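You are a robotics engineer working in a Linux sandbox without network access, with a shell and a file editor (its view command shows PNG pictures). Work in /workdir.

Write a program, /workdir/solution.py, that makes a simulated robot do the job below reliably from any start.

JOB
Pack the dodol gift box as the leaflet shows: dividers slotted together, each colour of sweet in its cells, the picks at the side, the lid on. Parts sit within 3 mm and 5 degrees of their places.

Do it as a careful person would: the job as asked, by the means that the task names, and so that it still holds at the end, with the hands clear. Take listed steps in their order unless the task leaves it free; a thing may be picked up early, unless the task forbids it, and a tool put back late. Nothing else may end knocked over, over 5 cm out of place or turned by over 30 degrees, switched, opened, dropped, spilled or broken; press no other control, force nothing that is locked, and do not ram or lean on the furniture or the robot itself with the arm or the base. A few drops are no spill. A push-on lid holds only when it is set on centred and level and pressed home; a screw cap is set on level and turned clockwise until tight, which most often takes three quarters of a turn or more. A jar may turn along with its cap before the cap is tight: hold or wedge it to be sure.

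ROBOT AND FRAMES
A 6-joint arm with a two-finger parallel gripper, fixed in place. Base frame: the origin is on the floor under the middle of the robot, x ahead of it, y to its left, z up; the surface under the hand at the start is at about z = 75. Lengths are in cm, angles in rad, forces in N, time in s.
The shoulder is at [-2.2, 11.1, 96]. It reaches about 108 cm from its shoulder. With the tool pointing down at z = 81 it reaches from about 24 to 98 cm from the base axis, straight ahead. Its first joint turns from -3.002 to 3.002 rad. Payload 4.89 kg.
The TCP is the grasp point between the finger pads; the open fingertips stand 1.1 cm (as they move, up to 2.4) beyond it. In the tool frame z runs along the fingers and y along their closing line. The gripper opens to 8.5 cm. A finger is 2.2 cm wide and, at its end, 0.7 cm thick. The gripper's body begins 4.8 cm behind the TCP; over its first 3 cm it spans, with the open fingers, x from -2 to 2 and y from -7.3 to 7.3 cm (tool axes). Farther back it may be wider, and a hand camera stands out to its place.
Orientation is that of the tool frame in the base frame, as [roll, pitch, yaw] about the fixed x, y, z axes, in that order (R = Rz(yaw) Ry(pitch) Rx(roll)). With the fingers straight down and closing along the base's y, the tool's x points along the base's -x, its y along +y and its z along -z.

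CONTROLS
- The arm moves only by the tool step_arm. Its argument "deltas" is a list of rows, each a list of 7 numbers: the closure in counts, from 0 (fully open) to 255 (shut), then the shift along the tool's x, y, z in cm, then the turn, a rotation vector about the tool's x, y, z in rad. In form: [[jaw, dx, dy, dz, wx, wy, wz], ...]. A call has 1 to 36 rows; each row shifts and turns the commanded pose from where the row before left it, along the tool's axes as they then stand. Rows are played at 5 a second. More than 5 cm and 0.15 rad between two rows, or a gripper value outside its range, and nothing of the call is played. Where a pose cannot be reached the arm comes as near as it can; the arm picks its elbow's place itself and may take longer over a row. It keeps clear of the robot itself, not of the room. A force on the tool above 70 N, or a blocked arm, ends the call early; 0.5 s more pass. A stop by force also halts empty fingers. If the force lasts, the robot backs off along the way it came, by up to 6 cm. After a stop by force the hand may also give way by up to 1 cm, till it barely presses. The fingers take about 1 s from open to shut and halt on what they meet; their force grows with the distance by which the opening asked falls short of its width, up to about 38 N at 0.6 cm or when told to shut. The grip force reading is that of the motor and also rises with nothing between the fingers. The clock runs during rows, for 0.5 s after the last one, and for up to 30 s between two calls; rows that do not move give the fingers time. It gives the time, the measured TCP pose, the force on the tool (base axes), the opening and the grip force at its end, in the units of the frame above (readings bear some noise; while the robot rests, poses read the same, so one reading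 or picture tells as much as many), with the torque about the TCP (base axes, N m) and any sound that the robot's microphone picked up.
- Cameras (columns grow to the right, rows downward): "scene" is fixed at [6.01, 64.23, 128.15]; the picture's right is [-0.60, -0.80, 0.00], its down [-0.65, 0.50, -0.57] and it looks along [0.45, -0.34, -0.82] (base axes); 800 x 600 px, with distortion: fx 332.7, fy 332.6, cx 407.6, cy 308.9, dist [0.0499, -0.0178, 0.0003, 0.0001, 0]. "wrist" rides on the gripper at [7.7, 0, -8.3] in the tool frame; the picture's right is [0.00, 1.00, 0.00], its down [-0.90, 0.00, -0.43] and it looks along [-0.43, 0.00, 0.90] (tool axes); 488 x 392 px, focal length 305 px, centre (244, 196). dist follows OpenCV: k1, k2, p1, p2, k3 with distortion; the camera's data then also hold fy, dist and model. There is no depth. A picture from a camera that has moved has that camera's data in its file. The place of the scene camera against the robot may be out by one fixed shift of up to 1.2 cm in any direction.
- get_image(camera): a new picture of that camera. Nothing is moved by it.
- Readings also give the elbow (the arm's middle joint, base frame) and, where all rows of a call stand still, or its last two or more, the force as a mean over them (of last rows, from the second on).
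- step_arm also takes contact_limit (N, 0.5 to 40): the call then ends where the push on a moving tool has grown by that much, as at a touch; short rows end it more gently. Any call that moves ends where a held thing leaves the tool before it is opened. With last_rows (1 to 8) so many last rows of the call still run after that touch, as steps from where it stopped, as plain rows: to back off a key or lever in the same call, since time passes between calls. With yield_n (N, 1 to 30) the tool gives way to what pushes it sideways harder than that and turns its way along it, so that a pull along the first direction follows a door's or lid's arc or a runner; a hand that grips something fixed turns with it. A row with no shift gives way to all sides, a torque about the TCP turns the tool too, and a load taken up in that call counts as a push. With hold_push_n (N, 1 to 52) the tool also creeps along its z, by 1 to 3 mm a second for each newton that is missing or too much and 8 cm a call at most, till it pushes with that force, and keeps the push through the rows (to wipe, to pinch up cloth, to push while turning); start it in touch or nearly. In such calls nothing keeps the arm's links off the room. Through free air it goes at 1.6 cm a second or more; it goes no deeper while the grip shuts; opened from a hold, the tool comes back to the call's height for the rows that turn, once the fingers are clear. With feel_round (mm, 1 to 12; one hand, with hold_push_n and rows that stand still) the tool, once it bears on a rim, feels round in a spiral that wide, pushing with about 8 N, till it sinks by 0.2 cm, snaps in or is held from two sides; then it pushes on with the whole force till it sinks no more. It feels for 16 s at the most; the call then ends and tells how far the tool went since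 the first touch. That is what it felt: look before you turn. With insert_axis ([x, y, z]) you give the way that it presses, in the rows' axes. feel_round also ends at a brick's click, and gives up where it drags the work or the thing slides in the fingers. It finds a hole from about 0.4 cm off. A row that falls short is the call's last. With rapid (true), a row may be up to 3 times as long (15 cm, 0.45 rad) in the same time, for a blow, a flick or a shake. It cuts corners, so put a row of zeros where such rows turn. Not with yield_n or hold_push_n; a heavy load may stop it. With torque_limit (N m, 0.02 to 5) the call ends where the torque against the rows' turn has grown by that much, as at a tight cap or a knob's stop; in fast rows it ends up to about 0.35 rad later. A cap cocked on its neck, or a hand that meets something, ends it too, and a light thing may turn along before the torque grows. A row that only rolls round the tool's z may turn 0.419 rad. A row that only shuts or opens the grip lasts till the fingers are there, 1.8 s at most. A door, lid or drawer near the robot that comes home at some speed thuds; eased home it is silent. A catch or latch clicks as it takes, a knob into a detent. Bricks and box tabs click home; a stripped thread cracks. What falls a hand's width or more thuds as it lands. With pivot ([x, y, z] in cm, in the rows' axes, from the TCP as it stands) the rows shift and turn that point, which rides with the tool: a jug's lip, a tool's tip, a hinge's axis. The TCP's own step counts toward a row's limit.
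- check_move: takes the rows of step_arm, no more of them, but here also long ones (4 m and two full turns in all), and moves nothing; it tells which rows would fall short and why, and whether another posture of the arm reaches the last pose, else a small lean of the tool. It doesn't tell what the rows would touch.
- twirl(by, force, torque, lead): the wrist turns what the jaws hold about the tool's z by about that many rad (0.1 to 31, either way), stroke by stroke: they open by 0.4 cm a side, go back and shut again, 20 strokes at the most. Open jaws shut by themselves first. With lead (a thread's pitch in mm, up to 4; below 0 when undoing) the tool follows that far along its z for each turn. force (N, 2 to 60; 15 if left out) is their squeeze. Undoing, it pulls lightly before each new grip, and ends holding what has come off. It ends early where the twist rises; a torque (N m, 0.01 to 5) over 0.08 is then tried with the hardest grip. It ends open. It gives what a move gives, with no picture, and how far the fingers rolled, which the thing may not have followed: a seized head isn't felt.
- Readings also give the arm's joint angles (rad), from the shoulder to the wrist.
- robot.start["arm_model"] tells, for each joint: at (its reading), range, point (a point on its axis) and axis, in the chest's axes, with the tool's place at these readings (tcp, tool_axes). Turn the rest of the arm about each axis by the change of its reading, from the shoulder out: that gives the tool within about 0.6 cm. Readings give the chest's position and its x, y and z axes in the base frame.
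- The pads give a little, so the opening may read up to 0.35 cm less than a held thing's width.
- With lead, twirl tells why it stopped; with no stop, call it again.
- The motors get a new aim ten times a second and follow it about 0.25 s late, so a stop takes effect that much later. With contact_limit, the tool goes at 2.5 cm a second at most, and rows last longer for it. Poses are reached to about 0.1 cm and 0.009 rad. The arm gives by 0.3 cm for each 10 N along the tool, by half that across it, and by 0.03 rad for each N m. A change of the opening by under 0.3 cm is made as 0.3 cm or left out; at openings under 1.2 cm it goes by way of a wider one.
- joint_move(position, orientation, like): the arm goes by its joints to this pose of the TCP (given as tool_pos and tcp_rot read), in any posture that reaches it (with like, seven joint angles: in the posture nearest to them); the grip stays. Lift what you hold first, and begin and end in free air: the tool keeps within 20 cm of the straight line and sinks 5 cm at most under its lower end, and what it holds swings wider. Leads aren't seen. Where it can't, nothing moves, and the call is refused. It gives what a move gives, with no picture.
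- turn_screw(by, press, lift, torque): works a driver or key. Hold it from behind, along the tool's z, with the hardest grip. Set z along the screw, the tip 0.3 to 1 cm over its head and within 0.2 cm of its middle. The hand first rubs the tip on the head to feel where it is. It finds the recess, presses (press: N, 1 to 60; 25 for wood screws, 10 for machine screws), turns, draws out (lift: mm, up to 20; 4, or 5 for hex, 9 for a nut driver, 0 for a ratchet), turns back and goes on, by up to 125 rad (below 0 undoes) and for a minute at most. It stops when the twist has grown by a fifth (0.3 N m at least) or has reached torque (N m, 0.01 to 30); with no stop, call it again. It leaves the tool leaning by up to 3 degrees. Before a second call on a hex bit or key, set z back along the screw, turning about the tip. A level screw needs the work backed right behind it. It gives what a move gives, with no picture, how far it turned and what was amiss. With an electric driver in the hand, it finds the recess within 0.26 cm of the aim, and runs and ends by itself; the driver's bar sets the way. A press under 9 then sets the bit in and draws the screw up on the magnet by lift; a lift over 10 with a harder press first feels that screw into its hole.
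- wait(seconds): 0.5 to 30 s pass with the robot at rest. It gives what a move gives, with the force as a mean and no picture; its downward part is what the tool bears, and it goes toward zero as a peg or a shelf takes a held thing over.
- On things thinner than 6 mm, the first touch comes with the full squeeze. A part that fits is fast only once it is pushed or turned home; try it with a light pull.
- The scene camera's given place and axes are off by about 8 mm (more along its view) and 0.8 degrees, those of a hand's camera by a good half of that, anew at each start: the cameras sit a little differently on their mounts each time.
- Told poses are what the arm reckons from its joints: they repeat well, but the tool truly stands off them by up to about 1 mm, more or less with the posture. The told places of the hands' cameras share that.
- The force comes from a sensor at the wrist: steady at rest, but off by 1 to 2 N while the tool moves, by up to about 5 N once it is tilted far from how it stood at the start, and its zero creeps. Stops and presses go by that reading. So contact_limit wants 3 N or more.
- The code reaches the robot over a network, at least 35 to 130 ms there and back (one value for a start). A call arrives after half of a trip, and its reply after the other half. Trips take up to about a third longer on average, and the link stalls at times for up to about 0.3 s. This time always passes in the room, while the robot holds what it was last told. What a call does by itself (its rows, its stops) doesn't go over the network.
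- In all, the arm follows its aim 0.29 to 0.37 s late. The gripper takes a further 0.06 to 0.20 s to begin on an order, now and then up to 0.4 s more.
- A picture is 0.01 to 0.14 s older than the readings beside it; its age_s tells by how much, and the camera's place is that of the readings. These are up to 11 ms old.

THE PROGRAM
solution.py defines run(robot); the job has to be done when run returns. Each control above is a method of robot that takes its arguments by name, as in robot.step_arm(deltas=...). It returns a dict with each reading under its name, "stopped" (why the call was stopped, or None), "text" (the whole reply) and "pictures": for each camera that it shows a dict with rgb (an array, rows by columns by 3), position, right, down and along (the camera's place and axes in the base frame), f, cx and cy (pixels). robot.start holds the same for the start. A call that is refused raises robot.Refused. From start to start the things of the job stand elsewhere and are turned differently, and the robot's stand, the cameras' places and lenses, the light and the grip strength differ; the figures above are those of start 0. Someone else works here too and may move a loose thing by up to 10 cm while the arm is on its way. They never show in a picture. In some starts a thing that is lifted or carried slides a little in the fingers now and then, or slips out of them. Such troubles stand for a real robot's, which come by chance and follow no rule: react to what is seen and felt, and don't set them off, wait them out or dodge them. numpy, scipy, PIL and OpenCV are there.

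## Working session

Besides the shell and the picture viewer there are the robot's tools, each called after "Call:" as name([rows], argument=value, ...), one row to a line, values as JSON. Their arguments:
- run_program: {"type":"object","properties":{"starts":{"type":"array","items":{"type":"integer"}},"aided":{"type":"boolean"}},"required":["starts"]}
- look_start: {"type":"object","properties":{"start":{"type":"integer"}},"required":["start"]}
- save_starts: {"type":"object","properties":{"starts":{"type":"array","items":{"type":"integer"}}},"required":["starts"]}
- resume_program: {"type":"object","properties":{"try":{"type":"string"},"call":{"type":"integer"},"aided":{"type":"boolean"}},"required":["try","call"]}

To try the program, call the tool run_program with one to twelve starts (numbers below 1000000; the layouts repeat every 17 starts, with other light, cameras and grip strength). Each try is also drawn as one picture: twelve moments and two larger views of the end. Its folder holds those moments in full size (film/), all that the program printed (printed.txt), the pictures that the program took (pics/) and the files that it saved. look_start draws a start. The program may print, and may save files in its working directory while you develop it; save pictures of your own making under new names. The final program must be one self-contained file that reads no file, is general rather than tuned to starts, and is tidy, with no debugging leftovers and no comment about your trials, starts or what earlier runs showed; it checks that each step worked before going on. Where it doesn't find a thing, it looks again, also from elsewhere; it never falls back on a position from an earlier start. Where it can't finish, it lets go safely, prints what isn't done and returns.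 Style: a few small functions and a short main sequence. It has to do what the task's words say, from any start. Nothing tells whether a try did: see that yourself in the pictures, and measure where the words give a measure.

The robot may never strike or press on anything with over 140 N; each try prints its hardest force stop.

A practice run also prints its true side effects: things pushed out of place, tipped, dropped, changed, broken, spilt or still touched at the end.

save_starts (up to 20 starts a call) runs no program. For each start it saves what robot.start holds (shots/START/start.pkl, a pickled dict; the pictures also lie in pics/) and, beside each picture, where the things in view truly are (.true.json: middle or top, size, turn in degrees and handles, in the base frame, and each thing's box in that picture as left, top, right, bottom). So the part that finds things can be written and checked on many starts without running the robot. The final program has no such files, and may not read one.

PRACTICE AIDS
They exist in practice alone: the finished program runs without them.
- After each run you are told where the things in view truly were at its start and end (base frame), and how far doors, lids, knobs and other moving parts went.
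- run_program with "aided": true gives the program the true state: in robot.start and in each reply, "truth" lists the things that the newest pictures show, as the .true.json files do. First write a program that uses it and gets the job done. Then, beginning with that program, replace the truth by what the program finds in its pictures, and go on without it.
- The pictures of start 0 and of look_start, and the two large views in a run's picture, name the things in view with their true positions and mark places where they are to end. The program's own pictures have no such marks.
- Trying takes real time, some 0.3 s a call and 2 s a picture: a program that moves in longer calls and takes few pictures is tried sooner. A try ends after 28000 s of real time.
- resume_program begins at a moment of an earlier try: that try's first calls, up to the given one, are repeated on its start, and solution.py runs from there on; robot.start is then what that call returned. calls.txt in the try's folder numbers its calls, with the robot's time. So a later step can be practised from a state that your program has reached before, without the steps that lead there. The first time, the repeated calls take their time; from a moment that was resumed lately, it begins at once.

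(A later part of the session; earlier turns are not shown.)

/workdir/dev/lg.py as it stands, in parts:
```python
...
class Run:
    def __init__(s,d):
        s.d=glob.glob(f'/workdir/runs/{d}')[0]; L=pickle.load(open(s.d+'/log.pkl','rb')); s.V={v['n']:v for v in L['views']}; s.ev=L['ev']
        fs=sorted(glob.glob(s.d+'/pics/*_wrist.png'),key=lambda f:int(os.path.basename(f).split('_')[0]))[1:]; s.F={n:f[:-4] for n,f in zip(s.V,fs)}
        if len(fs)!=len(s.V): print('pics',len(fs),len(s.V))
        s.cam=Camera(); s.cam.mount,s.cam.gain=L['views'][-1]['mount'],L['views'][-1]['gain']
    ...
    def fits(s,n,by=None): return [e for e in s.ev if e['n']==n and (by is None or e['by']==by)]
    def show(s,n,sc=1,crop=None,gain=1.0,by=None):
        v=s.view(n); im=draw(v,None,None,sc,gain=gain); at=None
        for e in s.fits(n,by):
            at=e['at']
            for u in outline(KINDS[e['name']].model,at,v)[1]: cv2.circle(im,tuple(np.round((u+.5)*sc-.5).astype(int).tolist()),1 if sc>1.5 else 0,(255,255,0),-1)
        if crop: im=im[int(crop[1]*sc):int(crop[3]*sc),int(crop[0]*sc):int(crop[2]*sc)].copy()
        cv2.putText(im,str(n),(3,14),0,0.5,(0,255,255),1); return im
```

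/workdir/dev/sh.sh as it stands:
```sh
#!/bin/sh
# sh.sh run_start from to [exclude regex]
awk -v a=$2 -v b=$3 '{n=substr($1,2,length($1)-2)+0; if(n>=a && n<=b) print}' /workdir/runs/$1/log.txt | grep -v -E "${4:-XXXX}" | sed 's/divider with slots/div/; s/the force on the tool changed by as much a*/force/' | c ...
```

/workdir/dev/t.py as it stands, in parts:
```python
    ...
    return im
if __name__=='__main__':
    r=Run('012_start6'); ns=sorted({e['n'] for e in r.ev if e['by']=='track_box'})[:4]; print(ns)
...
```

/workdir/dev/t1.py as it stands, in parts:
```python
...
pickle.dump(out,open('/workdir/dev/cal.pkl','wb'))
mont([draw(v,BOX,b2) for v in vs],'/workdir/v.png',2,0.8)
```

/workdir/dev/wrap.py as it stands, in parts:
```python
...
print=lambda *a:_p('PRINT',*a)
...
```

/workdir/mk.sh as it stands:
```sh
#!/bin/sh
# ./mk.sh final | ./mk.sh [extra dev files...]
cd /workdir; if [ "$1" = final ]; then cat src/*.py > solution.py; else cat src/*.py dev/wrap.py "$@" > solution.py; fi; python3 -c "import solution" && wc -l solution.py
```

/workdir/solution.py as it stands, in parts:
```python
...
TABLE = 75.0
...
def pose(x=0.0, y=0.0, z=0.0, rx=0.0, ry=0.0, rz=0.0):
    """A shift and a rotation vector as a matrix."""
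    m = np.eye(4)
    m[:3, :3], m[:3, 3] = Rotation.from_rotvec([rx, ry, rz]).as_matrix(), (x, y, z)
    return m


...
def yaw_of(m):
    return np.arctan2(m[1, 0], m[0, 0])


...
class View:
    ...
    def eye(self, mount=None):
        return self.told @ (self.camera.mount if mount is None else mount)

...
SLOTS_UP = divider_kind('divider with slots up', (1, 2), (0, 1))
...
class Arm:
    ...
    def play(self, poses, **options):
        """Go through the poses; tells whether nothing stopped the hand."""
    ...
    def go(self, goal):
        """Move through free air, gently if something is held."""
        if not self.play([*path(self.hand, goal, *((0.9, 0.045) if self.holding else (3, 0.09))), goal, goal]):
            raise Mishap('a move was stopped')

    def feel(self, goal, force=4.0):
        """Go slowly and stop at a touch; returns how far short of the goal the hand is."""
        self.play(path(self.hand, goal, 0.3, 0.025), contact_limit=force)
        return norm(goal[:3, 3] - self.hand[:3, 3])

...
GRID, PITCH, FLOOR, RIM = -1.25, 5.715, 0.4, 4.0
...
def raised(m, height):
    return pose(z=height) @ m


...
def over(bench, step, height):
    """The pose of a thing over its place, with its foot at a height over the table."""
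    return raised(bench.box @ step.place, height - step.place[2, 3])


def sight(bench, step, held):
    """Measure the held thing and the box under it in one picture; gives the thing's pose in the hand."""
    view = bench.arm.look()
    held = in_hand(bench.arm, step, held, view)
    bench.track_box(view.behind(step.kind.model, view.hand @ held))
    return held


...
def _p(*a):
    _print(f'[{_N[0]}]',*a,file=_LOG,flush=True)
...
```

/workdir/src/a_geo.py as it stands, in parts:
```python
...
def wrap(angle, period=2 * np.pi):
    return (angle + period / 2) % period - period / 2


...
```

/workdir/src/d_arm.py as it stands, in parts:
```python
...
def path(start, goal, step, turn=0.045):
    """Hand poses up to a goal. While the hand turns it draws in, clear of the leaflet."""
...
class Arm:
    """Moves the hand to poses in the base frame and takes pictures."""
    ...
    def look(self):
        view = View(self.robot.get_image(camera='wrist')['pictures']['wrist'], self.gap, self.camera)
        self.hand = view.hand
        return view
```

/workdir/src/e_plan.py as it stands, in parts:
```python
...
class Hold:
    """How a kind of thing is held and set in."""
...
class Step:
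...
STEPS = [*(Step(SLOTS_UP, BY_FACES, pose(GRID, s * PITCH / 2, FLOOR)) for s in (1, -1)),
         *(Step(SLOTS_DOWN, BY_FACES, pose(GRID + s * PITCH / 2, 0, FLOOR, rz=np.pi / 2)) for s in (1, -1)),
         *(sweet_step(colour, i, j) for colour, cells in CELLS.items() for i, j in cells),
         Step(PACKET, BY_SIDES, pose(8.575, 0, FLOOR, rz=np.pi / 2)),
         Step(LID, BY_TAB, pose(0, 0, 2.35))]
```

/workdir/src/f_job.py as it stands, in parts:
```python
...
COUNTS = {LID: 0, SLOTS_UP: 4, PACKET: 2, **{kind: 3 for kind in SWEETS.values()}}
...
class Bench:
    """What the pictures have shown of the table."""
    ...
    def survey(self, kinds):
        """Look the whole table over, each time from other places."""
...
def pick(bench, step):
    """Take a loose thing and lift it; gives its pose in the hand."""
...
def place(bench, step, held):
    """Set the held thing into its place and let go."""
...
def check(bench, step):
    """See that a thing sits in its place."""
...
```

```bash
cd /workdir && ls runs/014_start1 | head -20; grep -n -A5 "def shake_down" runs/014_start1/solution.py 2>/dev/null; cat > dev/x9.py <<'EOF'
STRAT={'a':(0.01,0.2,12,0),'b':(0.02,0.2,16,0.22),'c':(0.01,0.2,16,0.15)}
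def shake(b,step,held,name,err):
    arm=b.arm; rate,ay,per,roll=STRAT[name]; z0=2.3 if step.kind is SLOTS_UP else 2.7
    arm.feel(over(b,step,z0+.05)@err@inv(held))
    zs=np.r_[np.arange(z0,1.7,-rate),np.arange(1.7,1.1,-0.025)]
    P=[]
    for k,z in enumerate(zs):
        a=2*np.pi*k/per; r=roll*min(k/4,1)*np.clip((z-1.45)/.4,0,1)
        P.append(over(b,step,z)@err@pose(0.12*np.sin(2*np.pi*k/22),ay*np.sin(a),0,rx=-r*np.cos(a))@inv(held))
    ok=arm.play(P,contact_limit=15)
    short=arm.feel(over(b,step,FLOOR-.2)@inv(held),6)
    _p('TRIAL',name,step.kind.name[-4:],int(short<.75),f'short {short:.2f} err {err[1,3]:.2f} {yaw_of(err)*1000:.0f}')
    return short<.75
def slot_in(b,step,held):
    arm,aslant=b.arm,pose(rz=.27); rng=np.random.default_rng(_N[0])
    held=sight(b,step,held)
    arm.go(over(b,step,RIM+.8)@aslant@inv(held)); arm.feel(over(b,step,3)@aslant@inv(held)); arm.feel(over(b,step,3)@inv(held))
    for t in range(13):
        held=sight(b,step,held)
        err=pose(rng.normal()*.03,rng.normal()*.07,rz=rng.normal()*.005) if t<12 else np.eye(4)
        ok=shake(b,step,held,'abc'[(t+2)%3],err)
        if t==12: return ok
        arm.feel(raised(arm.hand,TABLE+3-(arm.hand@held)[2,3]),15)
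MODE=lambda robot:0
EOF
./mk.sh dev/x8.py dev/x9.py
cat > dev/fake.py <<'EOF'
# smoke test: kinematic fake robot, vision answers come from a recorded start
import sys,pickle,numpy as np
EOF
```

```text
calls.txt
film
film.png
log.pkl
log.txt
pics
printed.txt
solution.py
462:    def shake_down(self, goal):
463-        """Sink slowly while swaying, so that an edge finds the gap that it is near."""
464-        sway = [m @ pose(0.17 * np.sin(np.pi * k / 8), 0.35 * np.sin(np.pi * k / 6))
465-                for k, m in enumerate(path(self.hand, goal, 0.025, 0.01))]
466-        self.play(sway, contact_limit=15)
467-
968 solution.py
```

Call:
run_program(starts=[3,7,9], aided=true)

```text
start 3: the program crashed; ended at 1848 s after 651 calls; force stops 0; side effects: gift soursop0 is still touched; picture: runs/016_start3/film.png
truly, at the start (base frame, cm): red gift box middle [75.8, 5.9, 77.0], turned 180.0 degrees; slotted card divider middle [56.5, 38.7, 76.8], turned -90.0 degrees; slotted card divider middle [60.5, 38.7, 76.8], turned -90.0 degrees; slotted card divider middle [64.5, 38.7, 76.8], turned -90.0 degrees; slotted card divider middle [68.5, 38.7, 76.8], turned -90.0 degrees; brown soursop sweet middle [82.5, 51.4, 77.3], turned -91.0 degrees; brown soursop sweet middle [74.0, 47.2, 77.3], turned 51.0 degrees; brown soursop sweet middle [60.8, -12.3, 77.3], turned -169.0 degrees; green pandan sweet middle [84.7, 40.5, 77.3], turned -132.0 degrees; green pandan sweet middle [77.6, 39.3, 77.3], turned -169.0 degrees; green pandan sweet middle [54.1, -18.0, 77.3], turned -107.0 degrees; purple yam sweet middle [82.9, 19.9, 76.5], turned 57.0 degrees; purple yam sweet middle [78.6, 30.2, 77.3], turned 93.0 degrees; purple yam sweet middle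 [54.7, -31.3, 77.3], turned -67.0 degrees; bamboo pick packet middle [51.0, -7.7, 76.2], turned -67.0 degrees; window lid middle [74.6, -21.1, 77.9], turned -91.0 degrees
truly, at the end (base frame, cm): red gift box middle [72.5, 10.0, 77.0], turned -178.0 degrees; slotted card divider middle [73.9, 7.1, 76.4], turned -178.0 degrees; slotted card divider middle [73.7, 12.8, 76.4], turned -178.0 degrees; slotted card divider middle [70.9, 9.9, 76.4], turned -88.0 degrees; slotted card divider middle [76.7, 10.0, 76.4], turned -88.0 degrees; brown soursop sweet middle [81.4, 51.1, 81.9], turned -93.0 degrees; brown soursop sweet middle [37.3, 23.6, 76.5], turned -60.0 degrees; green pandan sweet middle [84.4, 40.5, 77.3], turned -133.0 degrees; green pandan sweet middle [74.4, 14.9, 76.9], turned -41.0 degrees; green pandan sweet middle [35.7, 10.9, 76.5], turned -71.0 degrees; purple yam sweet middle [82.9, 20.9, 76.5], turned 56.0 degrees; purple yam sweet middle [40.4, 39.2, 76.5], turned 1.0 degrees; window lid middle [74.6, -21.1, 77.9], turned -91.0 degrees; gift box parts board middle [69.1, 38.7, 75.8], turned -90.0 degrees; gift box leaflet middle [98.4, 10.4, 88.3], turned -91.0 degrees
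Traceback (most recent call last):
  File "solution.py", line 895, in run
    try: _run(_Proxy(robot))
         ~~~~^^^^^^^^^^^^^^^
  File "solution.py", line 936, in _run
    lose(S[2],pose(*b.box[:2,3],TABLE)@pose(-6,30),pitch=1.0)
    ~~~~^^^^^^^^^^^^^^^^^^^^^^^^^^^^^^^^^^^^^^^^^^^^^^^^^^^^^
  File "solution.py", line 929, in lose
    attempt(f)
    ~~~~~~~^^^
  File "solution.py", line 916, in attempt
    try: f()
         ~^^
  File "solution.py", line 928, in f
    drop(arm,hand,jaw); look_round(arm,at,step.kind.name.replace(' ','_'))
    ~~~~^^^^^^^^^^^^^^
  File "solution.py", line 911, in drop
    arm.jaw=jaw; arm.read(arm.robot.step_arm(deltas=rows)); arm.grip(jaw); arm.go(raised(arm.hand,6)); arm.grip(0)
                          ~~~~~~~~~~~~~~~~~~^^^^^^^^^^^^^
  File "solution.py", line 846, in g
    _N[0]+=1; rep=f(**k); s.last=rep
                  ~^^^^^
Refused: row 1 steps farther than a row can; nothing moved

start 7: the program crashed; ended at 2511 s after 869 calls; force stops 0; side effects: gift soursop0 is still touched; picture: runs/016_start7/film.png
truly, at the start (base frame, cm): red gift box middle [70.4, 28.9, 77.0], turned -85.0 degrees; slotted card divider middle [56.5, 58.7, 76.8], turned -90.0 degrees; slotted card divider middle [60.5, 58.7, 76.8], turned -90.0 degrees; slotted card divider middle [64.5, 58.7, 76.8], turned -90.0 degrees; slotted card divider middle [68.5, 58.7, 76.8], turned -90.0 degrees; brown soursop sweet middle [83.2, 65.7, 77.3], turned 60.0 degrees; brown soursop sweet middle [76.2, 69.5, 77.3], turned 166.0 degrees; brown soursop sweet middle [59.5, 11.4, 77.3], turned 145.0 degrees; green pandan sweet middle [84.3, 57.7, 77.3], turned -168.0 degrees; green pandan sweet middle [74.0, 58.7, 77.3],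 turned 98.0 degrees; green pandan sweet middle [59.1, -6.9, 77.3], turned -17.0 degrees; purple yam sweet middle [78.7, 47.2, 77.3], turned -145.0 degrees; purple yam sweet middle [72.4, 44.0, 77.0], turned -74.0 degrees; purple yam sweet middle [61.0, -14.3, 77.3], turned -21.0 degrees; bamboo pick packet middle [47.5, 4.8, 75.8], turned -126.0 degrees; window lid middle [76.3, 0.9, 77.9], turned -94.0 degrees
truly, at the end (base frame, cm): red gift box middle [73.9, 31.9, 77.0], turned -127.0 degrees; slotted card divider middle [77.0, 31.2, 76.4], turned -127.0 degrees; slotted card divider middle [72.4, 34.6, 76.4], turned -127.0 degrees; slotted card divider middle [72.9, 30.6, 76.4], turned 143.0 degrees; slotted card divider middle [76.2, 35.1, 77.3], turned 142.0 degrees; brown soursop sweet middle [73.7, 61.3, 81.3], turned 45.0 degrees; brown soursop sweet middle [70.2, 27.3, 76.7], turned 38.0 degrees; brown soursop sweet middle [39.2, 23.5, 76.5], turned 143.0 degrees; green pandan sweet middle [84.3, 57.9, 77.3], turned -168.0 degrees; green pandan sweet middle [82.3, 32.6, 76.7], turned -23.0 degrees; green pandan sweet middle [35.9, 11.5, 76.5], turned 75.0 degrees; purple yam sweet middle [74.4, 24.0, 76.7], turned 40.0 degrees; purple yam sweet middle [75.4, 47.3, 77.3], turned -47.0 degrees; purple yam sweet middle [40.1, 38.5, 76.5], turned 122.0 degrees; window lid middle [76.3, 0.9, 77.9], turned -94.0 degrees; gift box parts board middle [69.5, 58.9, 75.8], turned -90.0 degrees
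Traceback (most recent call last):
  File "solution.py", line 895, in run
    try: _run(_Proxy(robot))
         ~~~~^^^^^^^^^^^^^^^
  File "solution.py", line 936, in _run
    lose(S[2],pose(*b.box[:2,3],TABLE)@pose(-6,30),pitch=1.0)
    ~~~~^^^^^^^^^^^^^^^^^^^^^^^^^^^^^^^^^^^^^^^^^^^^^^^^^^^^^
  File "solution.py", line 929, in lose
    attempt(f)
    ~~~~~~~^^^
  File "solution.py", line 916, in attempt
    try: f()
         ~^^
  File "solution.py", line 928, in f
    drop(arm,hand,jaw); look_round(arm,at,step.kind.name.replace(' ','_'))
    ~~~~^^^^^^^^^^^^^^
  File "solution.py", line 911, in drop
    arm.jaw=jaw; arm.read(arm.robot.step_arm(deltas=rows)); arm.grip(jaw); arm.go(raised(arm.hand,6)); arm.grip(0)
                          ~~~~~~~~~~~~~~~~~~^^^^^^^^^^^^^
  File "solution.py", line 846, in g
    _N[0]+=1; rep=f(**k); s.last=rep
                  ~^^^^^
Refused: row 1 steps farther than a row can; nothing moved

start 9: the program ran to its end; ended at 3417 s after 1113 calls; force stops 0; side effects: none; picture: runs/016_start9/film.png
truly, at the start (base frame, cm): red gift box middle [63.8, 13.7, 77.0], turned -93.0 degrees; slotted card divider middle [46.5, 43.7, 76.8], turned -90.0 degrees; slotted card divider middle [50.5, 43.7, 76.8], turned -90.0 degrees; slotted card divider middle [54.5, 43.7, 76.8], turned -90.0 degrees; slotted card divider middle [58.5, 43.7, 76.8], turned -90.0 degrees; brown soursop sweet middle [72.8, 53.3, 77.3], turned -22.0 degrees; brown soursop sweet middle [62.4, 51.2, 77.3], turned 162.0 degrees; brown soursop sweet middle [51.4, -2.0, 77.1], turned 157.0 degrees; green pandan sweet middle [71.0, 43.7, 77.3], turned -43.0 degrees; green pandan sweet middle [64.0, 43.7, 77.3], turned 98.0 degrees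; green pandan sweet middle [51.0, -16.2, 77.3], turned -121.0 degrees; purple yam sweet middle [67.9, 34.7, 77.3], turned 104.0 degrees; purple yam sweet middle [61.9, 27.9, 76.5], turned 11.0 degrees; purple yam sweet middle [45.0, -31.0, 76.9], turned 168.0 degrees; bamboo pick packet middle [42.6, -2.9, 76.4], turned 117.0 degrees; window lid middle [65.0, -16.2, 77.9], turned -90.0 degrees
truly, at the end (base frame, cm): red gift box middle [66.6, 4.1, 77.0], turned -65.0 degrees; slotted card divider middle [71.6, 5.9, 76.7], turned -66.0 degrees; slotted card divider middle [63.6, 4.1, 76.4], turned -65.0 degrees; slotted card divider middle [67.1, 3.2, 77.5], turned -157.0 degrees; slotted card divider middle [64.9, 8.0, 77.3], turned -155.0 degrees; brown soursop sweet middle [58.1, 36.4, 77.3], turned -97.0 degrees; brown soursop sweet middle [67.4, 7.1, 77.3], turned -160.0 degrees; brown soursop sweet middle [37.8, 22.8, 76.5], turned 111.0 degrees; green pandan sweet middle [70.0, 15.9, 80.5], turned -51.0 degrees; green pandan sweet middle [35.3, 15.8, 76.5], turned 29.0 degrees; green pandan sweet middle [50.8, -21.7, 77.3], turned -122.0 degrees; purple yam sweet middle [65.2, 1.8, 79.1], turned 28.0 degrees; purple yam sweet middle [40.5, 39.6, 76.5], turned 119.0 degrees; purple yam sweet middle [44.8, -36.6, 77.0], turned 170.0 degrees; bamboo pick packet middle [42.1, -7.7, 76.3], turned 103.0 degrees; window lid middle [64.8, -21.8, 77.9], turned -90.0 degrees
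```

```bash
cd /workdir; for s in 3 7 9; do echo == $s; grep TRIAL runs/016_start$s/log.txt | awk '{k=$3" "$4; n[k]++; s[k]+=$5} END{for(k in n) print k, s[k]"/"n[k]}' | sort | tr '\n' ';'; echo;  grep TRIAL runs/016_start$s/log.txt | awk '{printf "%s%s ",$3,($5?"+":"-"$7)}'; echo; grep -E "MISHAP|ROUND|DONE" runs/016_start$s/log.txt | sed 's/divider with slots/div/'| cut -c1-100; done
```

```text
== 3
a down 1/8;a s 0/8;b down 7/8;b s 0/8;c down 10/10;c s 0/10;
c+ a+ b+ c+ a+ b+ c+ a+ b+ c+ a+ b+ c+ c+ a+ b+ c+ a+ b+ c+ a+ b+ c+ a+ b+ c+ c+ a+ b+ c+ a-0.96 b-0.91 c+ a-1.79 b+ c+ a-0.80 b+ c+ c+ a-1.89 b+ c+ a-1.89 b+ c+ a-1.89 b+ c+ a-1.10 b+ c+ 
[128] pack DONE div up ===========
[235] pack DONE div up ===========
[355] pack DONE div down ===========
[475] pack DONE div down ===========
[502] ROUND brown_sweet [496, 499, 502] [40.0, 28.0]
[529] ROUND green_sweet [523, 526, 529] [38.0, 14.0]
[557] ROUND purple_sweet [551, 554, 557] [42.0, 44.0]
[584] ROUND brown_sweet [578, 581, 584] [76.8, 3.9]
[611] ROUND green_sweet [605, 608, 611] [74.2, 12.8]
[637] ROUND purple_sweet [631, 634, 637] [70.3, 7.7]
== 7
a down 7/12;a s 0/12;b down 10/12;b s 0/12;c down 9/15;c s 0/15;
c+ a+ b+ c+ a+ b+ c+ a+ b+ c+ a+ b+ c+ c+ a+ b+ c+ a+ b+ c+ a+ b+ c+ a+ b+ c+ c+ a+ b+ c+ a+ b+ c+ a+ b+ c+ a+ b+ c+ c+ a+ b+ c+ a+ b+ c+ a+ b+ c+ a+ b+ c+ c+ a-1.86 b+ c-0.90 a-0.85 b-0.84 c-0.83 a+ b+ c-1.03 a-1.57 b+ c-0.86 c+ a+ b+ c+ a-1.46 b+ c-1.44 a-0.79 b-0.80 c-0.76 a+ b+ c+ 
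[128] pack DONE div up ===========
[326] pack DONE div up ===========
[446] pack DONE div down ===========
[671] pack DONE div down ===========
[697] ROUND brown_sweet [691, 694, 697] [40.0, 28.0]
[724] ROUND green_sweet [718, 721, 724] [38.0, 14.0]
[751] ROUND purple_sweet [745, 748, 751] [42.0, 44.0]
[787] ROUND brown_sweet [781, 784, 787] [72.2, 27.5]
[814] ROUND green_sweet [808, 811, 814] [83.6, 33.9]
[844] ROUND purple_sweet [838, 841, 844] [76.2, 25.5]
== 9
a down 3/24;a s 0/8;b down 1/24;b s 0/8;c down 0/30;c s 0/11;
c+ a+ b+ c+ c+ a+ b+ c+ a+ b+ c+ a+ b+ c+ a+ b+ c+ c+ a+ b+ c+ a+ b+ c+ a+ b+ c+ c-3.28 a-2.79 b-2.61 c-2.57 a-2.53 b-2.50 c-2.49 a-2.46 b-2.40 c-2.29 a-2.36 b-2.39 c-2.18 c-1.51 a-1.42 b-1.24 c-1.24 a-1.37 b-1.16 c-0.85 a+ b+ c-0.83 a-0.77 b-1.09 c-1.13 c-1.10 a+ b-0.75 c-0.80 a-1.26 b-1.03 c-1.01 a-1.29 b-0.94 c-0.89 a-0.85 b-0.89 c-0.89 c-0.98 a-1.00 b-0.86 c-0.82 a-0.84 b-0.80 c-0.81 a-0.75 b-0.81 c-0.86 a-0.79 b-0.75 c-0.77 c-1.41 a-1.91 b-0.89 c-0.99 a-1.61 b-1.12 c-1.04 a-1.02 b-0.80 c-1.13 a-1.12 b-0.79 c-1.39 c-1.43 a-1.17 b-0.76 c-1.42 a-1.42 b-0.76 c-1.40 a-1.47 b-0.89 c-1.21 a+ b-0.97 c-0.90 
[67] MISHAP in pack the div up is not in the fingers
[247] MISHAP in pack the div up is not in the fingers
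[555] MISHAP in pack the div down does not go in
[886] MISHAP in pack the div down does not go in
[915] ROUND brown_sweet [909, 912, 915] [40.0, 28.0]
[946] ROUND green_sweet [940, 943, 946] [38.0, 14.0]
[976] ROUND purple_sweet [970, 973, 976] [42.0, 44.0]
[1003] ROUND brown_sweet [997, 1000, 1003] [67.1, 6.2]
[1033] ROUND green_sweet [1027, 1030, 1033] [69.9, 13.0]
[1064] ROUND purple_sweet [1058, 1061, 1064] [64.8, -0.6]
[1091] ROUND brown_sweet [1085, 1088, 1091] [60.8, 34.1]
[1103] MISHAP in pick no packet of picks was found
[1110] MISHAP in pick no lid was found
```

```bash
cd /workdir && cat > dev/t17.py <<'EOF'
from lg import *
R=Run('016_start7')
for n,v in R.V.items():
    if 330<n<675 and v['by'] in('sight','check'):
        T=[t for t in v['truth'] if 'divider' in t['name'] and norm(np.subtract(t['centre'][:2],v['hand'][:2,3]))<9]
        e=R.fits(n,'in_hand')
        print(n,v['by'],'hand z %.2f'%(v['hand'][2,3]-75),[round(t['centre'][2]-76,1) for t in T], 'fit z %.2f %.2f'%(e[0]['at'][2,3]-75,e[0]['sure']) if e else '')
ns=[n for n,v in R.V.items() if v['by']=='sight' and n>470]
ims=[R.show(n,1.3,gain=1.1,by='in_hand') for n in (ns[1],ns[5],ns[-1])]+[R.show(671,1.3)]
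cv2.imwrite('/workdir/v.png',np.vstack([np.hstack(ims[:2]),np.hstack(ims[2:])]))
print(ns[1],ns[5],ns[-1])
EOF
rm -f v.png; cd dev && OMP_NUM_THREADS=1 python3 t17.py; cd ..; dev/sh.sh 016_start7 470 540 "fit|pick" | cut -c1-150 | head -50
```

```text
341 sight hand z 8.78 [0.4, 0.4, 5.5] fit z 5.53 0.94
345 sight hand z 6.23 [0.4, 0.4, 3.0] fit z 2.98 0.97
353 sight hand z 6.24 [0.4, 0.4, 3.0] fit z 2.99 0.94
361 sight hand z 6.07 [0.4, 0.4, 2.8] fit z 2.82 0.96
368 sight hand z 6.20 [0.4, 0.4, 2.9] fit z 2.94 0.91
376 sight hand z 6.17 [0.4, 0.4, 2.9] fit z 2.91 0.95
384 sight hand z 6.10 [0.4, 0.4, 2.9] fit z 2.85 0.96
391 sight hand z 6.06 [0.4, 0.4, 2.8] fit z 2.81 0.96
399 sight hand z 6.23 [0.4, 0.4, 3.0] fit z 2.98 0.97
407 sight hand z 6.21 [0.4, 0.4, 3.0] fit z 2.96 0.94
414 sight hand z 6.02 [0.4, 0.4, 2.7] fit z 2.76 0.95
422 sight hand z 6.26 [0.4, 0.4, 3.0] fit z 3.01 0.95
430 sight hand z 6.27 [0.4, 0.4, 3.0] fit z 3.01 0.95
437 sight hand z 6.28 [0.4, 0.4, 3.0] fit z 3.03 0.93
446 check hand z 11.44 [0.4, 0.4, 0.4] 
461 sight hand z 8.72 [0.4, 0.4, 0.4, 5.4] fit z 5.40 0.95
465 sight hand z 6.37 [0.4, 0.4, 0.4, 3.1] fit z 3.05 0.95
473 sight hand z 6.26 [0.4, 0.4, 0.4, 3.0] fit z 2.94 0.96
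481 sight hand z 6.25 [0.4, 0.4, 0.4, 3.0] fit z 2.93 0.96
488 sight hand z 6.18 [0.4, 0.4, 0.4, 2.9] fit z 2.85 0.96
496 sight hand z 6.41 [0.4, 0.4, 0.4, 3.3] fit z 3.08 0.91
504 sight hand z 6.32 [0.4, 0.4, 0.4, 3.2] fit z 3.01 0.88
511 sight hand z 6.32 [0.4, 0.4, 0.4, 3.2] fit z 2.99 0.89
519 sight hand z 6.31 [0.4, 0.4, 0.4, 3.2] fit z 2.98 0.91
527 sight hand z 6.27 [0.4, 0.4, 0.4, 3.2] fit z 2.95 0.91
534 sight hand z 6.06 [0.4, 0.4, 0.4, 3.0] fit z 2.73 0.94
542 sight hand z 6.22 [0.4, 0.4, 0.4, 3.2] fit z 2.89 0.92
550 sight hand z 6.27 [0.4, 0.4, 0.4, 3.2] fit z 2.95 0.95
557 sight hand z 6.37 [0.4, 0.4, 0.4, 3.4] fit z 3.05 0.95
566 sight hand z 8.85 [0.4, 0.4, 0.4, 6.0] fit z 5.53 0.90
570 sight hand z 6.29 [0.4, 0.4, 0.4, 3.4] fit z 2.96 0.89
578 sight hand z 6.34 [0.4, 0.4, 0.4, 3.4] fit z 3.02 0.93
586 sight hand z 6.32 [0.4, 0.4, 0.4, 3.4] fit z 3.00 0.92
593 sight hand z 6.34 [0.4, 0.4, 0.4, 3.4] fit z 3.02 0.91
601 sight hand z 6.27 [0.4, 0.4, 0.4, 3.4] fit z 2.95 0.92
609 sight hand z 6.27 [0.4, 0.4, 0.4, 3.4] fit z 2.95 0.91
616 sight hand z 6.30 [0.4, 0.4, 0.4, 3.4] fit z 2.97 0.93
624 sight hand z 6.27 [0.4, 0.4, 0.4, 3.4] fit z 2.94 0.94
632 sight hand z 6.29 [0.4, 0.4, 0.4, 3.5] fit z 2.96 0.96
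639 sight hand z 6.30 [0.4, 0.4, 0.4, 3.5] fit z 2.97 0.95
647 sight hand z 6.23 [0.4, 0.4, 0.4, 3.5] fit z 2.91 0.94
655 sight hand z 6.15 [0.4, 0.4, 0.4, 3.4] fit z 2.83 0.93
662 sight hand z 6.31 [0.4, 0.4, 0.4, 3.6] fit z 2.99 0.93
671 check hand z 12.27 [0.4, 0.4, 0.4, 1.3] 
481 511 662
[471]   STOP stopped in row 4: force t 1485.6 [77.97, 35.04, 78.69] F [-0.6, -0.2, 1.4] T [0.06, -0.02, 0.02] gap 0.27
[471] feel short 0.17 z 3.69 F [-0.6, -0.2, 1.4]
[471] TRIAL c down 1 short 0.17 err 0.06 -1
[472] feel short 0.09 z 6.24 F [0.4, 0.0, 0.5]
[474] feel short 0.07 z 6.11 F [0.3, -0.1, 0.6]
[478]   STOP stopped in row 15: force t 1516.3 [77.91, 34.95, 80.38] F [-0.8, -0.2, 3.7] T [0.07, -0.04, -0.02] gap 0.27
[479]   STOP stopped in row 3: force t 1517.5 [77.91, 34.95, 80.38] F [-0.3, -0.2, 1.6] T [0.07, -0.1, -0.02] gap 0.27
[479] feel short 1.86 z 5.38 F [-0.3, -0.2, 1.6]
[479] TRIAL a down 0 short 1.86 err -0.10 2
[480] feel short 0.08 z 6.26 F [-0.4, 0.0, -0.1]
[482] feel short 0.13 z 6.13 F [0.1, -0.5, 0.3]
[486] feel short 0.15 z 3.65 F [0.7, -1.5, 4.7]
[486] TRIAL b down 1 short 0.15 err -0.04 6
[487] feel short 0.17 z 6.16 F [-0.3, 0.3, -0.6]
[489] feel short 0.15 z 6.07 F [-0.4, -0.1, 0.4]
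[494]   STOP stopped in row 3: force t 1571.7 [77.74, 34.96, 79.39] F [-1.1, -0.7, 1.8] T [0.1, -0.01, -0.02] gap 0.27
[494] feel short 0.90 z 4.39 F [-1.1, -0.7, 1.8]
[494] TRIAL c down 0 short 0.90 err -0.02 -7
[495] feel short 0.12 z 6.38 F [0.0, -0.1, 0.1]
[497] feel short 0.07 z 6.12 F [-0.3, 0.1, 0.8]
[502]   STOP stopped in row 3: force t 1604.8 [77.64, 34.95, 79.37] F [0.3, 0.7, 1.0] T [-0.11, -0.01, 0.03] gap 0.27
[502] feel short 0.85 z 4.37 F [0.3, 0.7, 1.0]
[502] TRIAL a down 0 short 0.85 err -0.11 14
[503] feel short 0.17 z 6.34 F [-0.6, -0.5, 0.0]
[505] feel short 0.11 z 6.03 F [-0.3, -1.0, 0.5]
[509]   STOP stopped in row 4: force t 1626.3 [77.62, 35.06, 79.36] F [0.0, -0.2, 0.8] T [0.08, 0.03, -0.02] gap 0.27
[509] feel short 0.84 z 4.36 F [0.0, -0.2, 0.8]
[509] TRIAL b down 0 short 0.84 err 0.15 -10
[510] feel short 0.12 z 6.30 F [-0.1, 0.1, 0.3]
[512] feel short 0.12 z 6.06 F [-0.2, -0.2, 0.9]
[517]   STOP stopped in row 3: force t 1658.3 [77.46, 34.99, 79.35] F [-0.2, -0.2, -0.3] T [0.05, -0.01, 0.02] gap 0.27
[517] feel short 0.83 z 4.35 F [-0.2, -0.2, -0.3]
[517] TRIAL c down 0 short 0.83 err 0.10 4
[518] feel short 0.06 z 6.32 F [-0.2, 0.3, 0.0]
[520] feel short 0.11 z 6.09 F [0.0, -0.1, 0.3]
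[525]   STOP stopped in row 4: force t 1690.7 [77.52, 35.07, 78.98] F [-0.1, -0.1, 0.3] T [0.01, 0.02, 0.01] gap 0.27
[525] feel short 0.50 z 3.98 F [-0.1, -0.1, 0.3]
[525] TRIAL a down 1 short 0.50 err 0.11 1
[526] feel short 0.09 z 6.27 F [0.0, 0.5, 0.3]
[528] feel short 0.07 z 6.02 F [0.4, 0.2, 1.2]
[532] feel short 0.24 z 3.76 F [1.2, -0.6, 5.0]
[532] TRIAL b down 1 short 0.24 err 0.06 0
[533] feel short 0.25 z 6.07 F [0.3, 0.0, 0.9]
[535] feel short 0.16 z 6.10 F [0.1, 0.1, -0.2]
[540]   STOP stopped in row 3: force t 1744.7 [77.03, 34.74, 79.49] F [0.1, -0.6, 1.2] T [0.06, 0.02, 0.0] gap 0.27
[540] feel short 1.03 z 4.49 F [0.1, -0.6, 1.2]
[540] TRIAL c down 0 short 1.03 err -0.14 4
```

View /workdir/v.png

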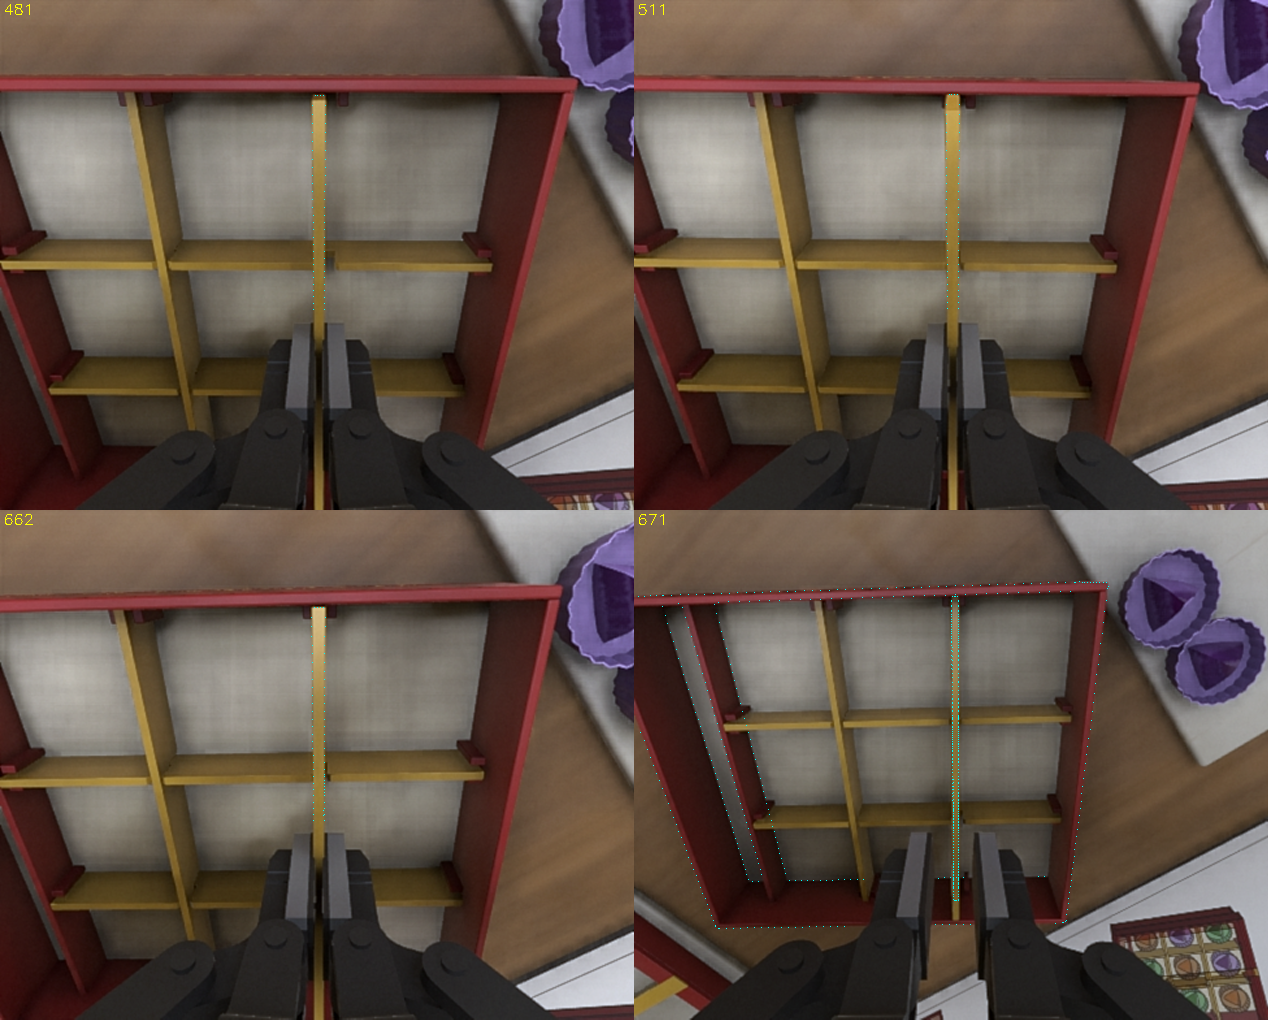

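```bash
cd /workdir
cat > dev/rounds.py <<'EOF'
from lg import *
import re
def rounds(pat):
    for d in sorted(glob.glob('/workdir/runs/'+pat)):
        L=[re.match(r'.*ROUND (\S+) (\[.*?\]) (\[.*\])',l) for l in open(d+'/log.txt')]; L=[m for m in L if m]
        if L:
            R=Run(os.path.basename(d))
            for m in L: yield R,m[1],eval(m[2]),eval(m[3])
def grid(ims,c):
    ims=ims+[0*ims[0]]*(-len(ims)%c); return np.vstack([np.hstack(ims[i:i+c]) for i in range(0,len(ims),c)])
if __name__=='__main__':
    ims=[]
    for R,tag,ns,p in rounds(sys.argv[1]):
        if len(sys.argv)>2 and p[0]<45: continue
        im=R.show(ns[1],0.75,gain=1.1); cv2.putText(im,R.d[-10:]+' '+tag[:6],(40,14),0,0.45,(0,255,255),1); ims.append(im)
    cv2.imwrite('/workdir/v.png',grid(ims,4))
EOF
rm -f v.png; cd dev && python3 rounds.py '01[56]_*' far
```

```text
(no output)
```

View /workdir/v.png

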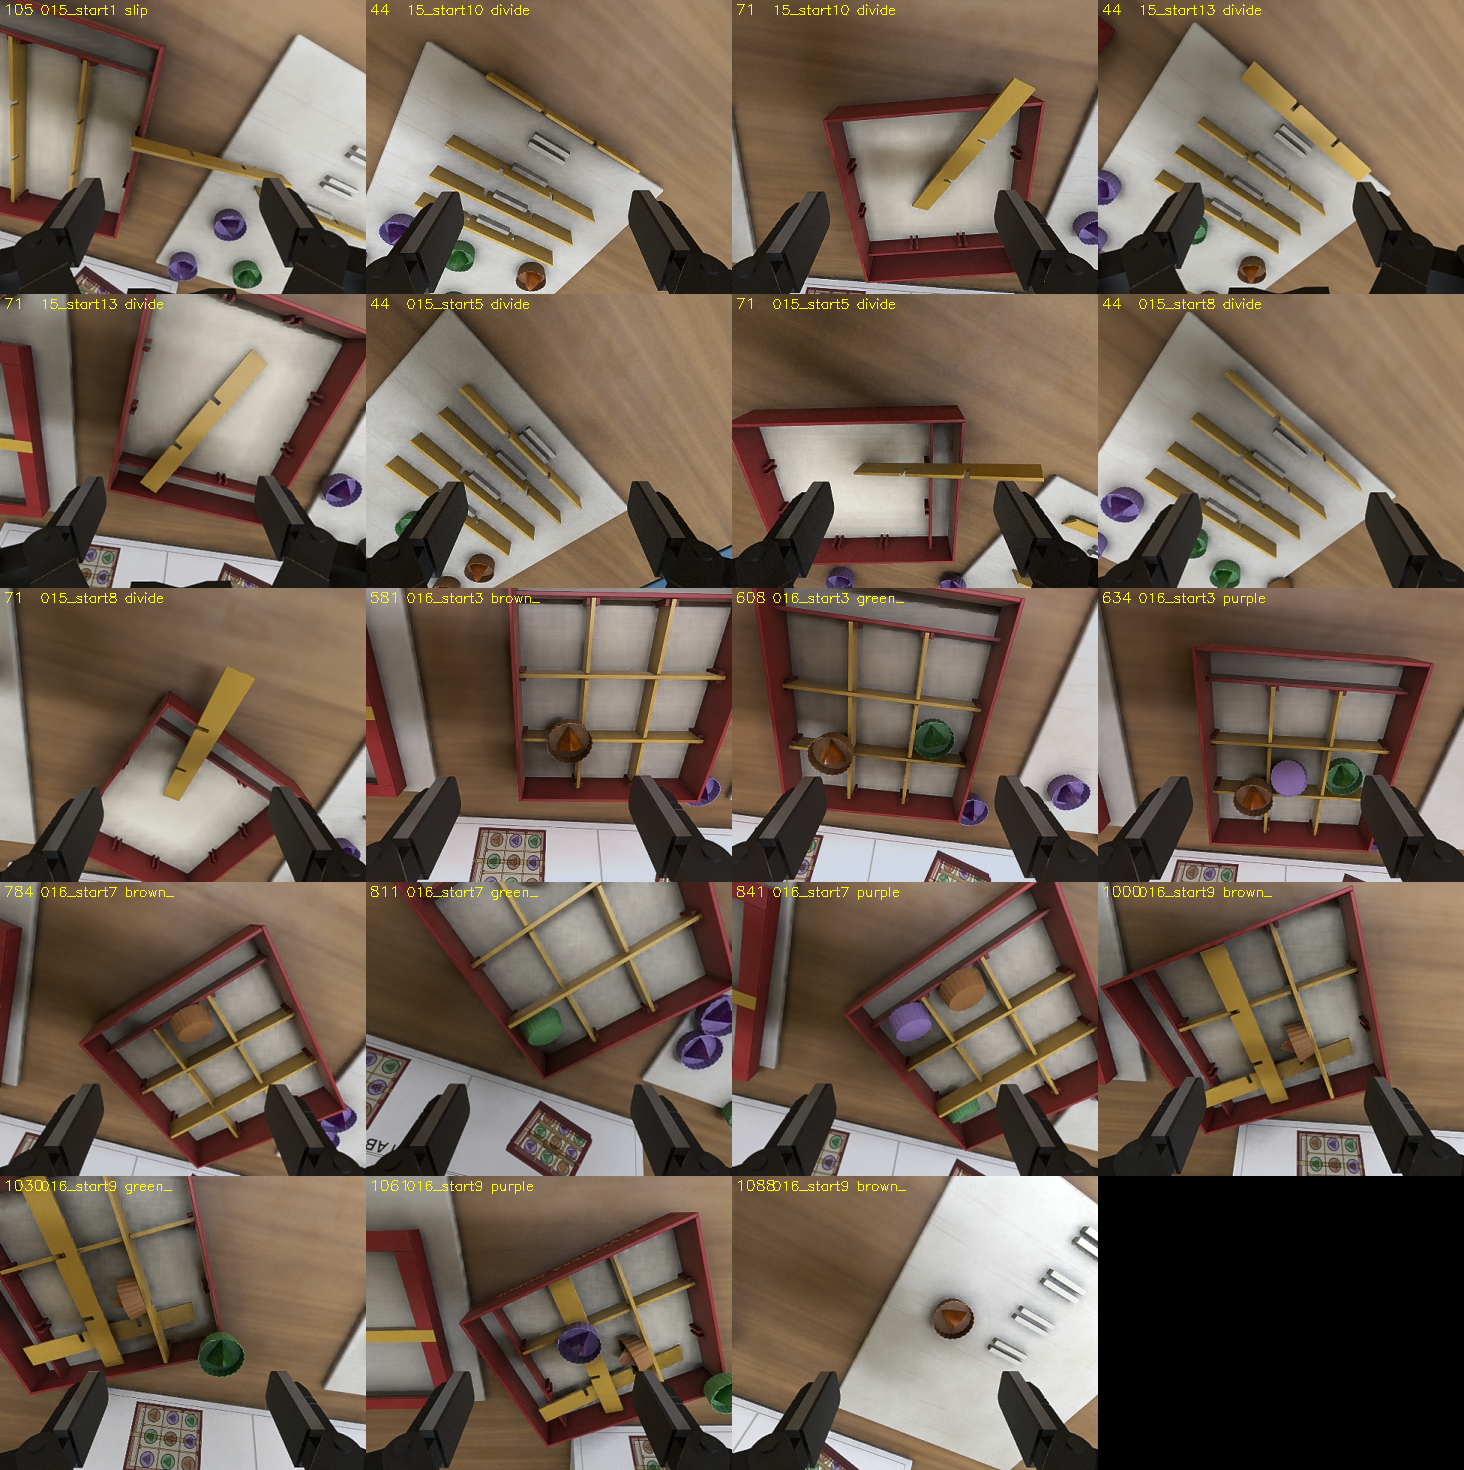

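```bash
cd /workdir && cat > dev/x10.py <<'EOF'
BY_PEAK=Hold((165,255,180),1.45,1.75,0,3,(0.3,0.2,0.3,0.15,0.15,0.2),(0.06,0.07),0.1)
def _run(robot):
    arm=Arm(robot); b=Bench(arm); b.survey(COUNTS)
    for k,s in enumerate(STEPS[4:13]):
        st=Step(s.kind,BY_PEAK,s.place,pose(0.24,rz=np.pi/2))
        BY_PEAK.tips=(1.75,1.75,1.5)[k%3]; BY_PEAK.jaws=(165,(255,222,255)[k%3],180)
        try:
            held=pick(b,st); _p('GAP',arm.gap,robot.last.get('grasp_force'))
            place(b,st,held)
            v=arm.look(); B=[t for t in v.truth if t['name']=='red gift box'][0]; Bp=pose(*B['centre'][:2],TABLE,rz=np.radians(B['yaw']))
            P=Bp@s.place; t=min((t for t in v.truth if 'sweet' in t['name']),key=lambda t:norm(np.subtract(t['centre'][:2],P[:2,3])))
            _p('RESULT',k,np.round(np.subtract(t['centre'],P[:3,3]),2),round(wrap(t['yaw']-B['yaw'],120),1))
            check(b,st)
        except Mishap as m:
            _p('MISHAP',k,m,arm.gap); arm.grip(150); arm.play(path(arm.hand,raised(arm.hand,8),3))
_g=Arm.grip
def grip(s,j):
    _g(s,j)
    if j==222: _p('grip',j,s.gap,s.robot.last['grasp_force'])
Arm.grip=grip
EOF
./mk.sh dev/x10.py
```

```text
919 solution.py
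```

Call:
run_program(starts=[13,10], aided=true)

```text
start 13: the program ran to its end; ended at 243 s after 137 calls; force stops 0; side effects: none; picture: runs/017_start13/film.png
truly, at the start (base frame, cm): red gift box middle [59.5, 15.7, 77.0], turned -6.0 degrees; slotted card divider middle [47.7, 43.6, 76.8], turned -90.0 degrees; slotted card divider middle [51.7, 43.6, 76.8], turned -90.0 degrees; slotted card divider middle [55.7, 43.6, 76.8], turned -90.0 degrees; slotted card divider middle [59.7, 43.6, 76.8], turned -90.0 degrees; brown soursop sweet middle [75.2, 51.7, 77.3], turned 0.0 degrees; brown soursop sweet middle [65.2, 52.1, 77.3], turned 51.0 degrees; brown soursop sweet middle [51.8, -4.0, 77.3], turned -165.0 degrees; green pandan sweet middle [73.5, 40.5, 77.3], turned -103.0 degrees; green pandan sweet middle [64.1, 42.0, 77.3], turned 152.0 degrees; green pandan sweet middle [53.6, -16.7, 77.3], turned 9.0 degrees; purple yam sweet middle [73.8, 33.3, 77.3], turned 98.0 degrees; purple yam sweet middle [65.2, 31.3, 77.3], turned -60.0 degrees; purple yam sweet middle [51.2, -25.2, 77.3], turned 130.0 degrees; bamboo pick packet middle [44.2, -4.6, 76.5], turned 113.0 degrees; window lid middle [66.2, -11.9, 77.9], turned -87.0 degrees
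truly, at the end (base frame, cm): red gift box middle [59.5, 15.7, 77.0], turned -6.0 degrees; slotted card divider middle [47.7, 43.6, 76.8], turned -90.0 degrees; slotted card divider middle [51.7, 43.6, 76.8], turned -90.0 degrees; slotted card divider middle [55.7, 43.6, 76.8], turned -90.0 degrees; slotted card divider middle [59.7, 43.6, 76.8], turned -90.0 degrees; brown soursop sweet middle [75.5, 51.8, 77.3], turned 0.0 degrees; brown soursop sweet middle [65.3, 51.8, 77.3], turned 51.0 degrees; brown soursop sweet middle [52.1, -4.3, 77.3], turned -165.0 degrees; green pandan sweet middle [73.5, 40.3, 77.3], turned -103.0 degrees; green pandan sweet middle [64.1, 41.6, 77.3], turned 153.0 degrees; green pandan sweet middle [53.5, -17.0, 77.3], turned 10.0 degrees; purple yam sweet middle [74.2, 33.2, 77.3], turned 99.0 degrees; purple yam sweet middle [65.4, 31.0, 77.3], turned -60.0 degrees; purple yam sweet middle [51.2, -25.5, 77.3], turned 132.0 degrees; bamboo pick packet middle [44.2, -4.6, 76.5], turned 113.0 degrees; window lid middle [66.2, -11.9, 77.9], turned -87.0 degrees

start 10: the program ran to its end; ended at 247 s after 132 calls; force stops 0; side effects: none; picture: runs/017_start10/film.png
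truly, at the start (base frame, cm): red gift box middle [66.9, 11.8, 77.0], turned 13.0 degrees; slotted card divider middle [51.1, 38.1, 76.8], turned -87.0 degrees; slotted card divider middle [55.1, 38.3, 76.8], turned -87.0 degrees; slotted card divider middle [59.1, 38.4, 76.8], turned -87.0 degrees; slotted card divider middle [63.1, 38.6, 76.8], turned -87.0 degrees; brown soursop sweet middle [76.7, 49.1, 77.3], turned 105.0 degrees; brown soursop sweet middle [67.1, 46.8, 77.3], turned -1.0 degrees; brown soursop sweet middle [57.4, -13.4, 77.3], turned -170.0 degrees; green pandan sweet middle [78.3, 41.3, 77.3], turned -82.0 degrees; green pandan sweet middle [69.0, 37.6, 77.3], turned -157.0 degrees; green pandan sweet middle [41.3, -13.1, 76.5], turned -60.0 degrees; purple yam sweet middle [77.2, 26.9, 77.3], turned 60.0 degrees; purple yam sweet middle [69.0, 30.4, 77.3], turned 148.0 degrees; purple yam sweet middle [43.7, -25.0, 76.5], turned -50.0 degrees; bamboo pick packet middle [56.3, -32.5, 76.6], turned -79.0 degrees; window lid middle [71.0, -22.4, 77.9], turned -92.0 degrees
truly, at the end (base frame, cm): red gift box middle [66.9, 11.8, 77.0], turned 13.0 degrees; slotted card divider middle [51.1, 38.1, 76.8], turned -87.0 degrees; slotted card divider middle [55.1, 38.3, 76.8], turned -87.0 degrees; slotted card divider middle [59.1, 38.5, 76.8], turned -87.0 degrees; slotted card divider middle [63.1, 38.6, 76.8], turned -87.0 degrees; brown soursop sweet middle [76.7, 49.1, 77.3], turned 105.0 degrees; brown soursop sweet middle [67.0, 46.9, 77.3], turned -1.0 degrees; brown soursop sweet middle [57.4, -13.3, 77.3], turned -170.0 degrees; green pandan sweet middle [78.3, 41.4, 77.3], turned -82.0 degrees; green pandan sweet middle [69.0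, 37.7, 77.3], turned -157.0 degrees; green pandan sweet middle [41.4, -13.0, 76.5], turned -60.0 degrees; purple yam sweet middle [77.2, 26.9, 77.3], turned 61.0 degrees; purple yam sweet middle [69.0, 30.4, 77.3], turned 148.0 degrees; purple yam sweet middle [43.8, -25.0, 76.5], turned -50.0 degrees; bamboo pick packet middle [56.3, -32.5, 76.6], turned -79.0 degrees; window lid middle [71.0, -22.4, 77.9], turned -92.0 degrees
```

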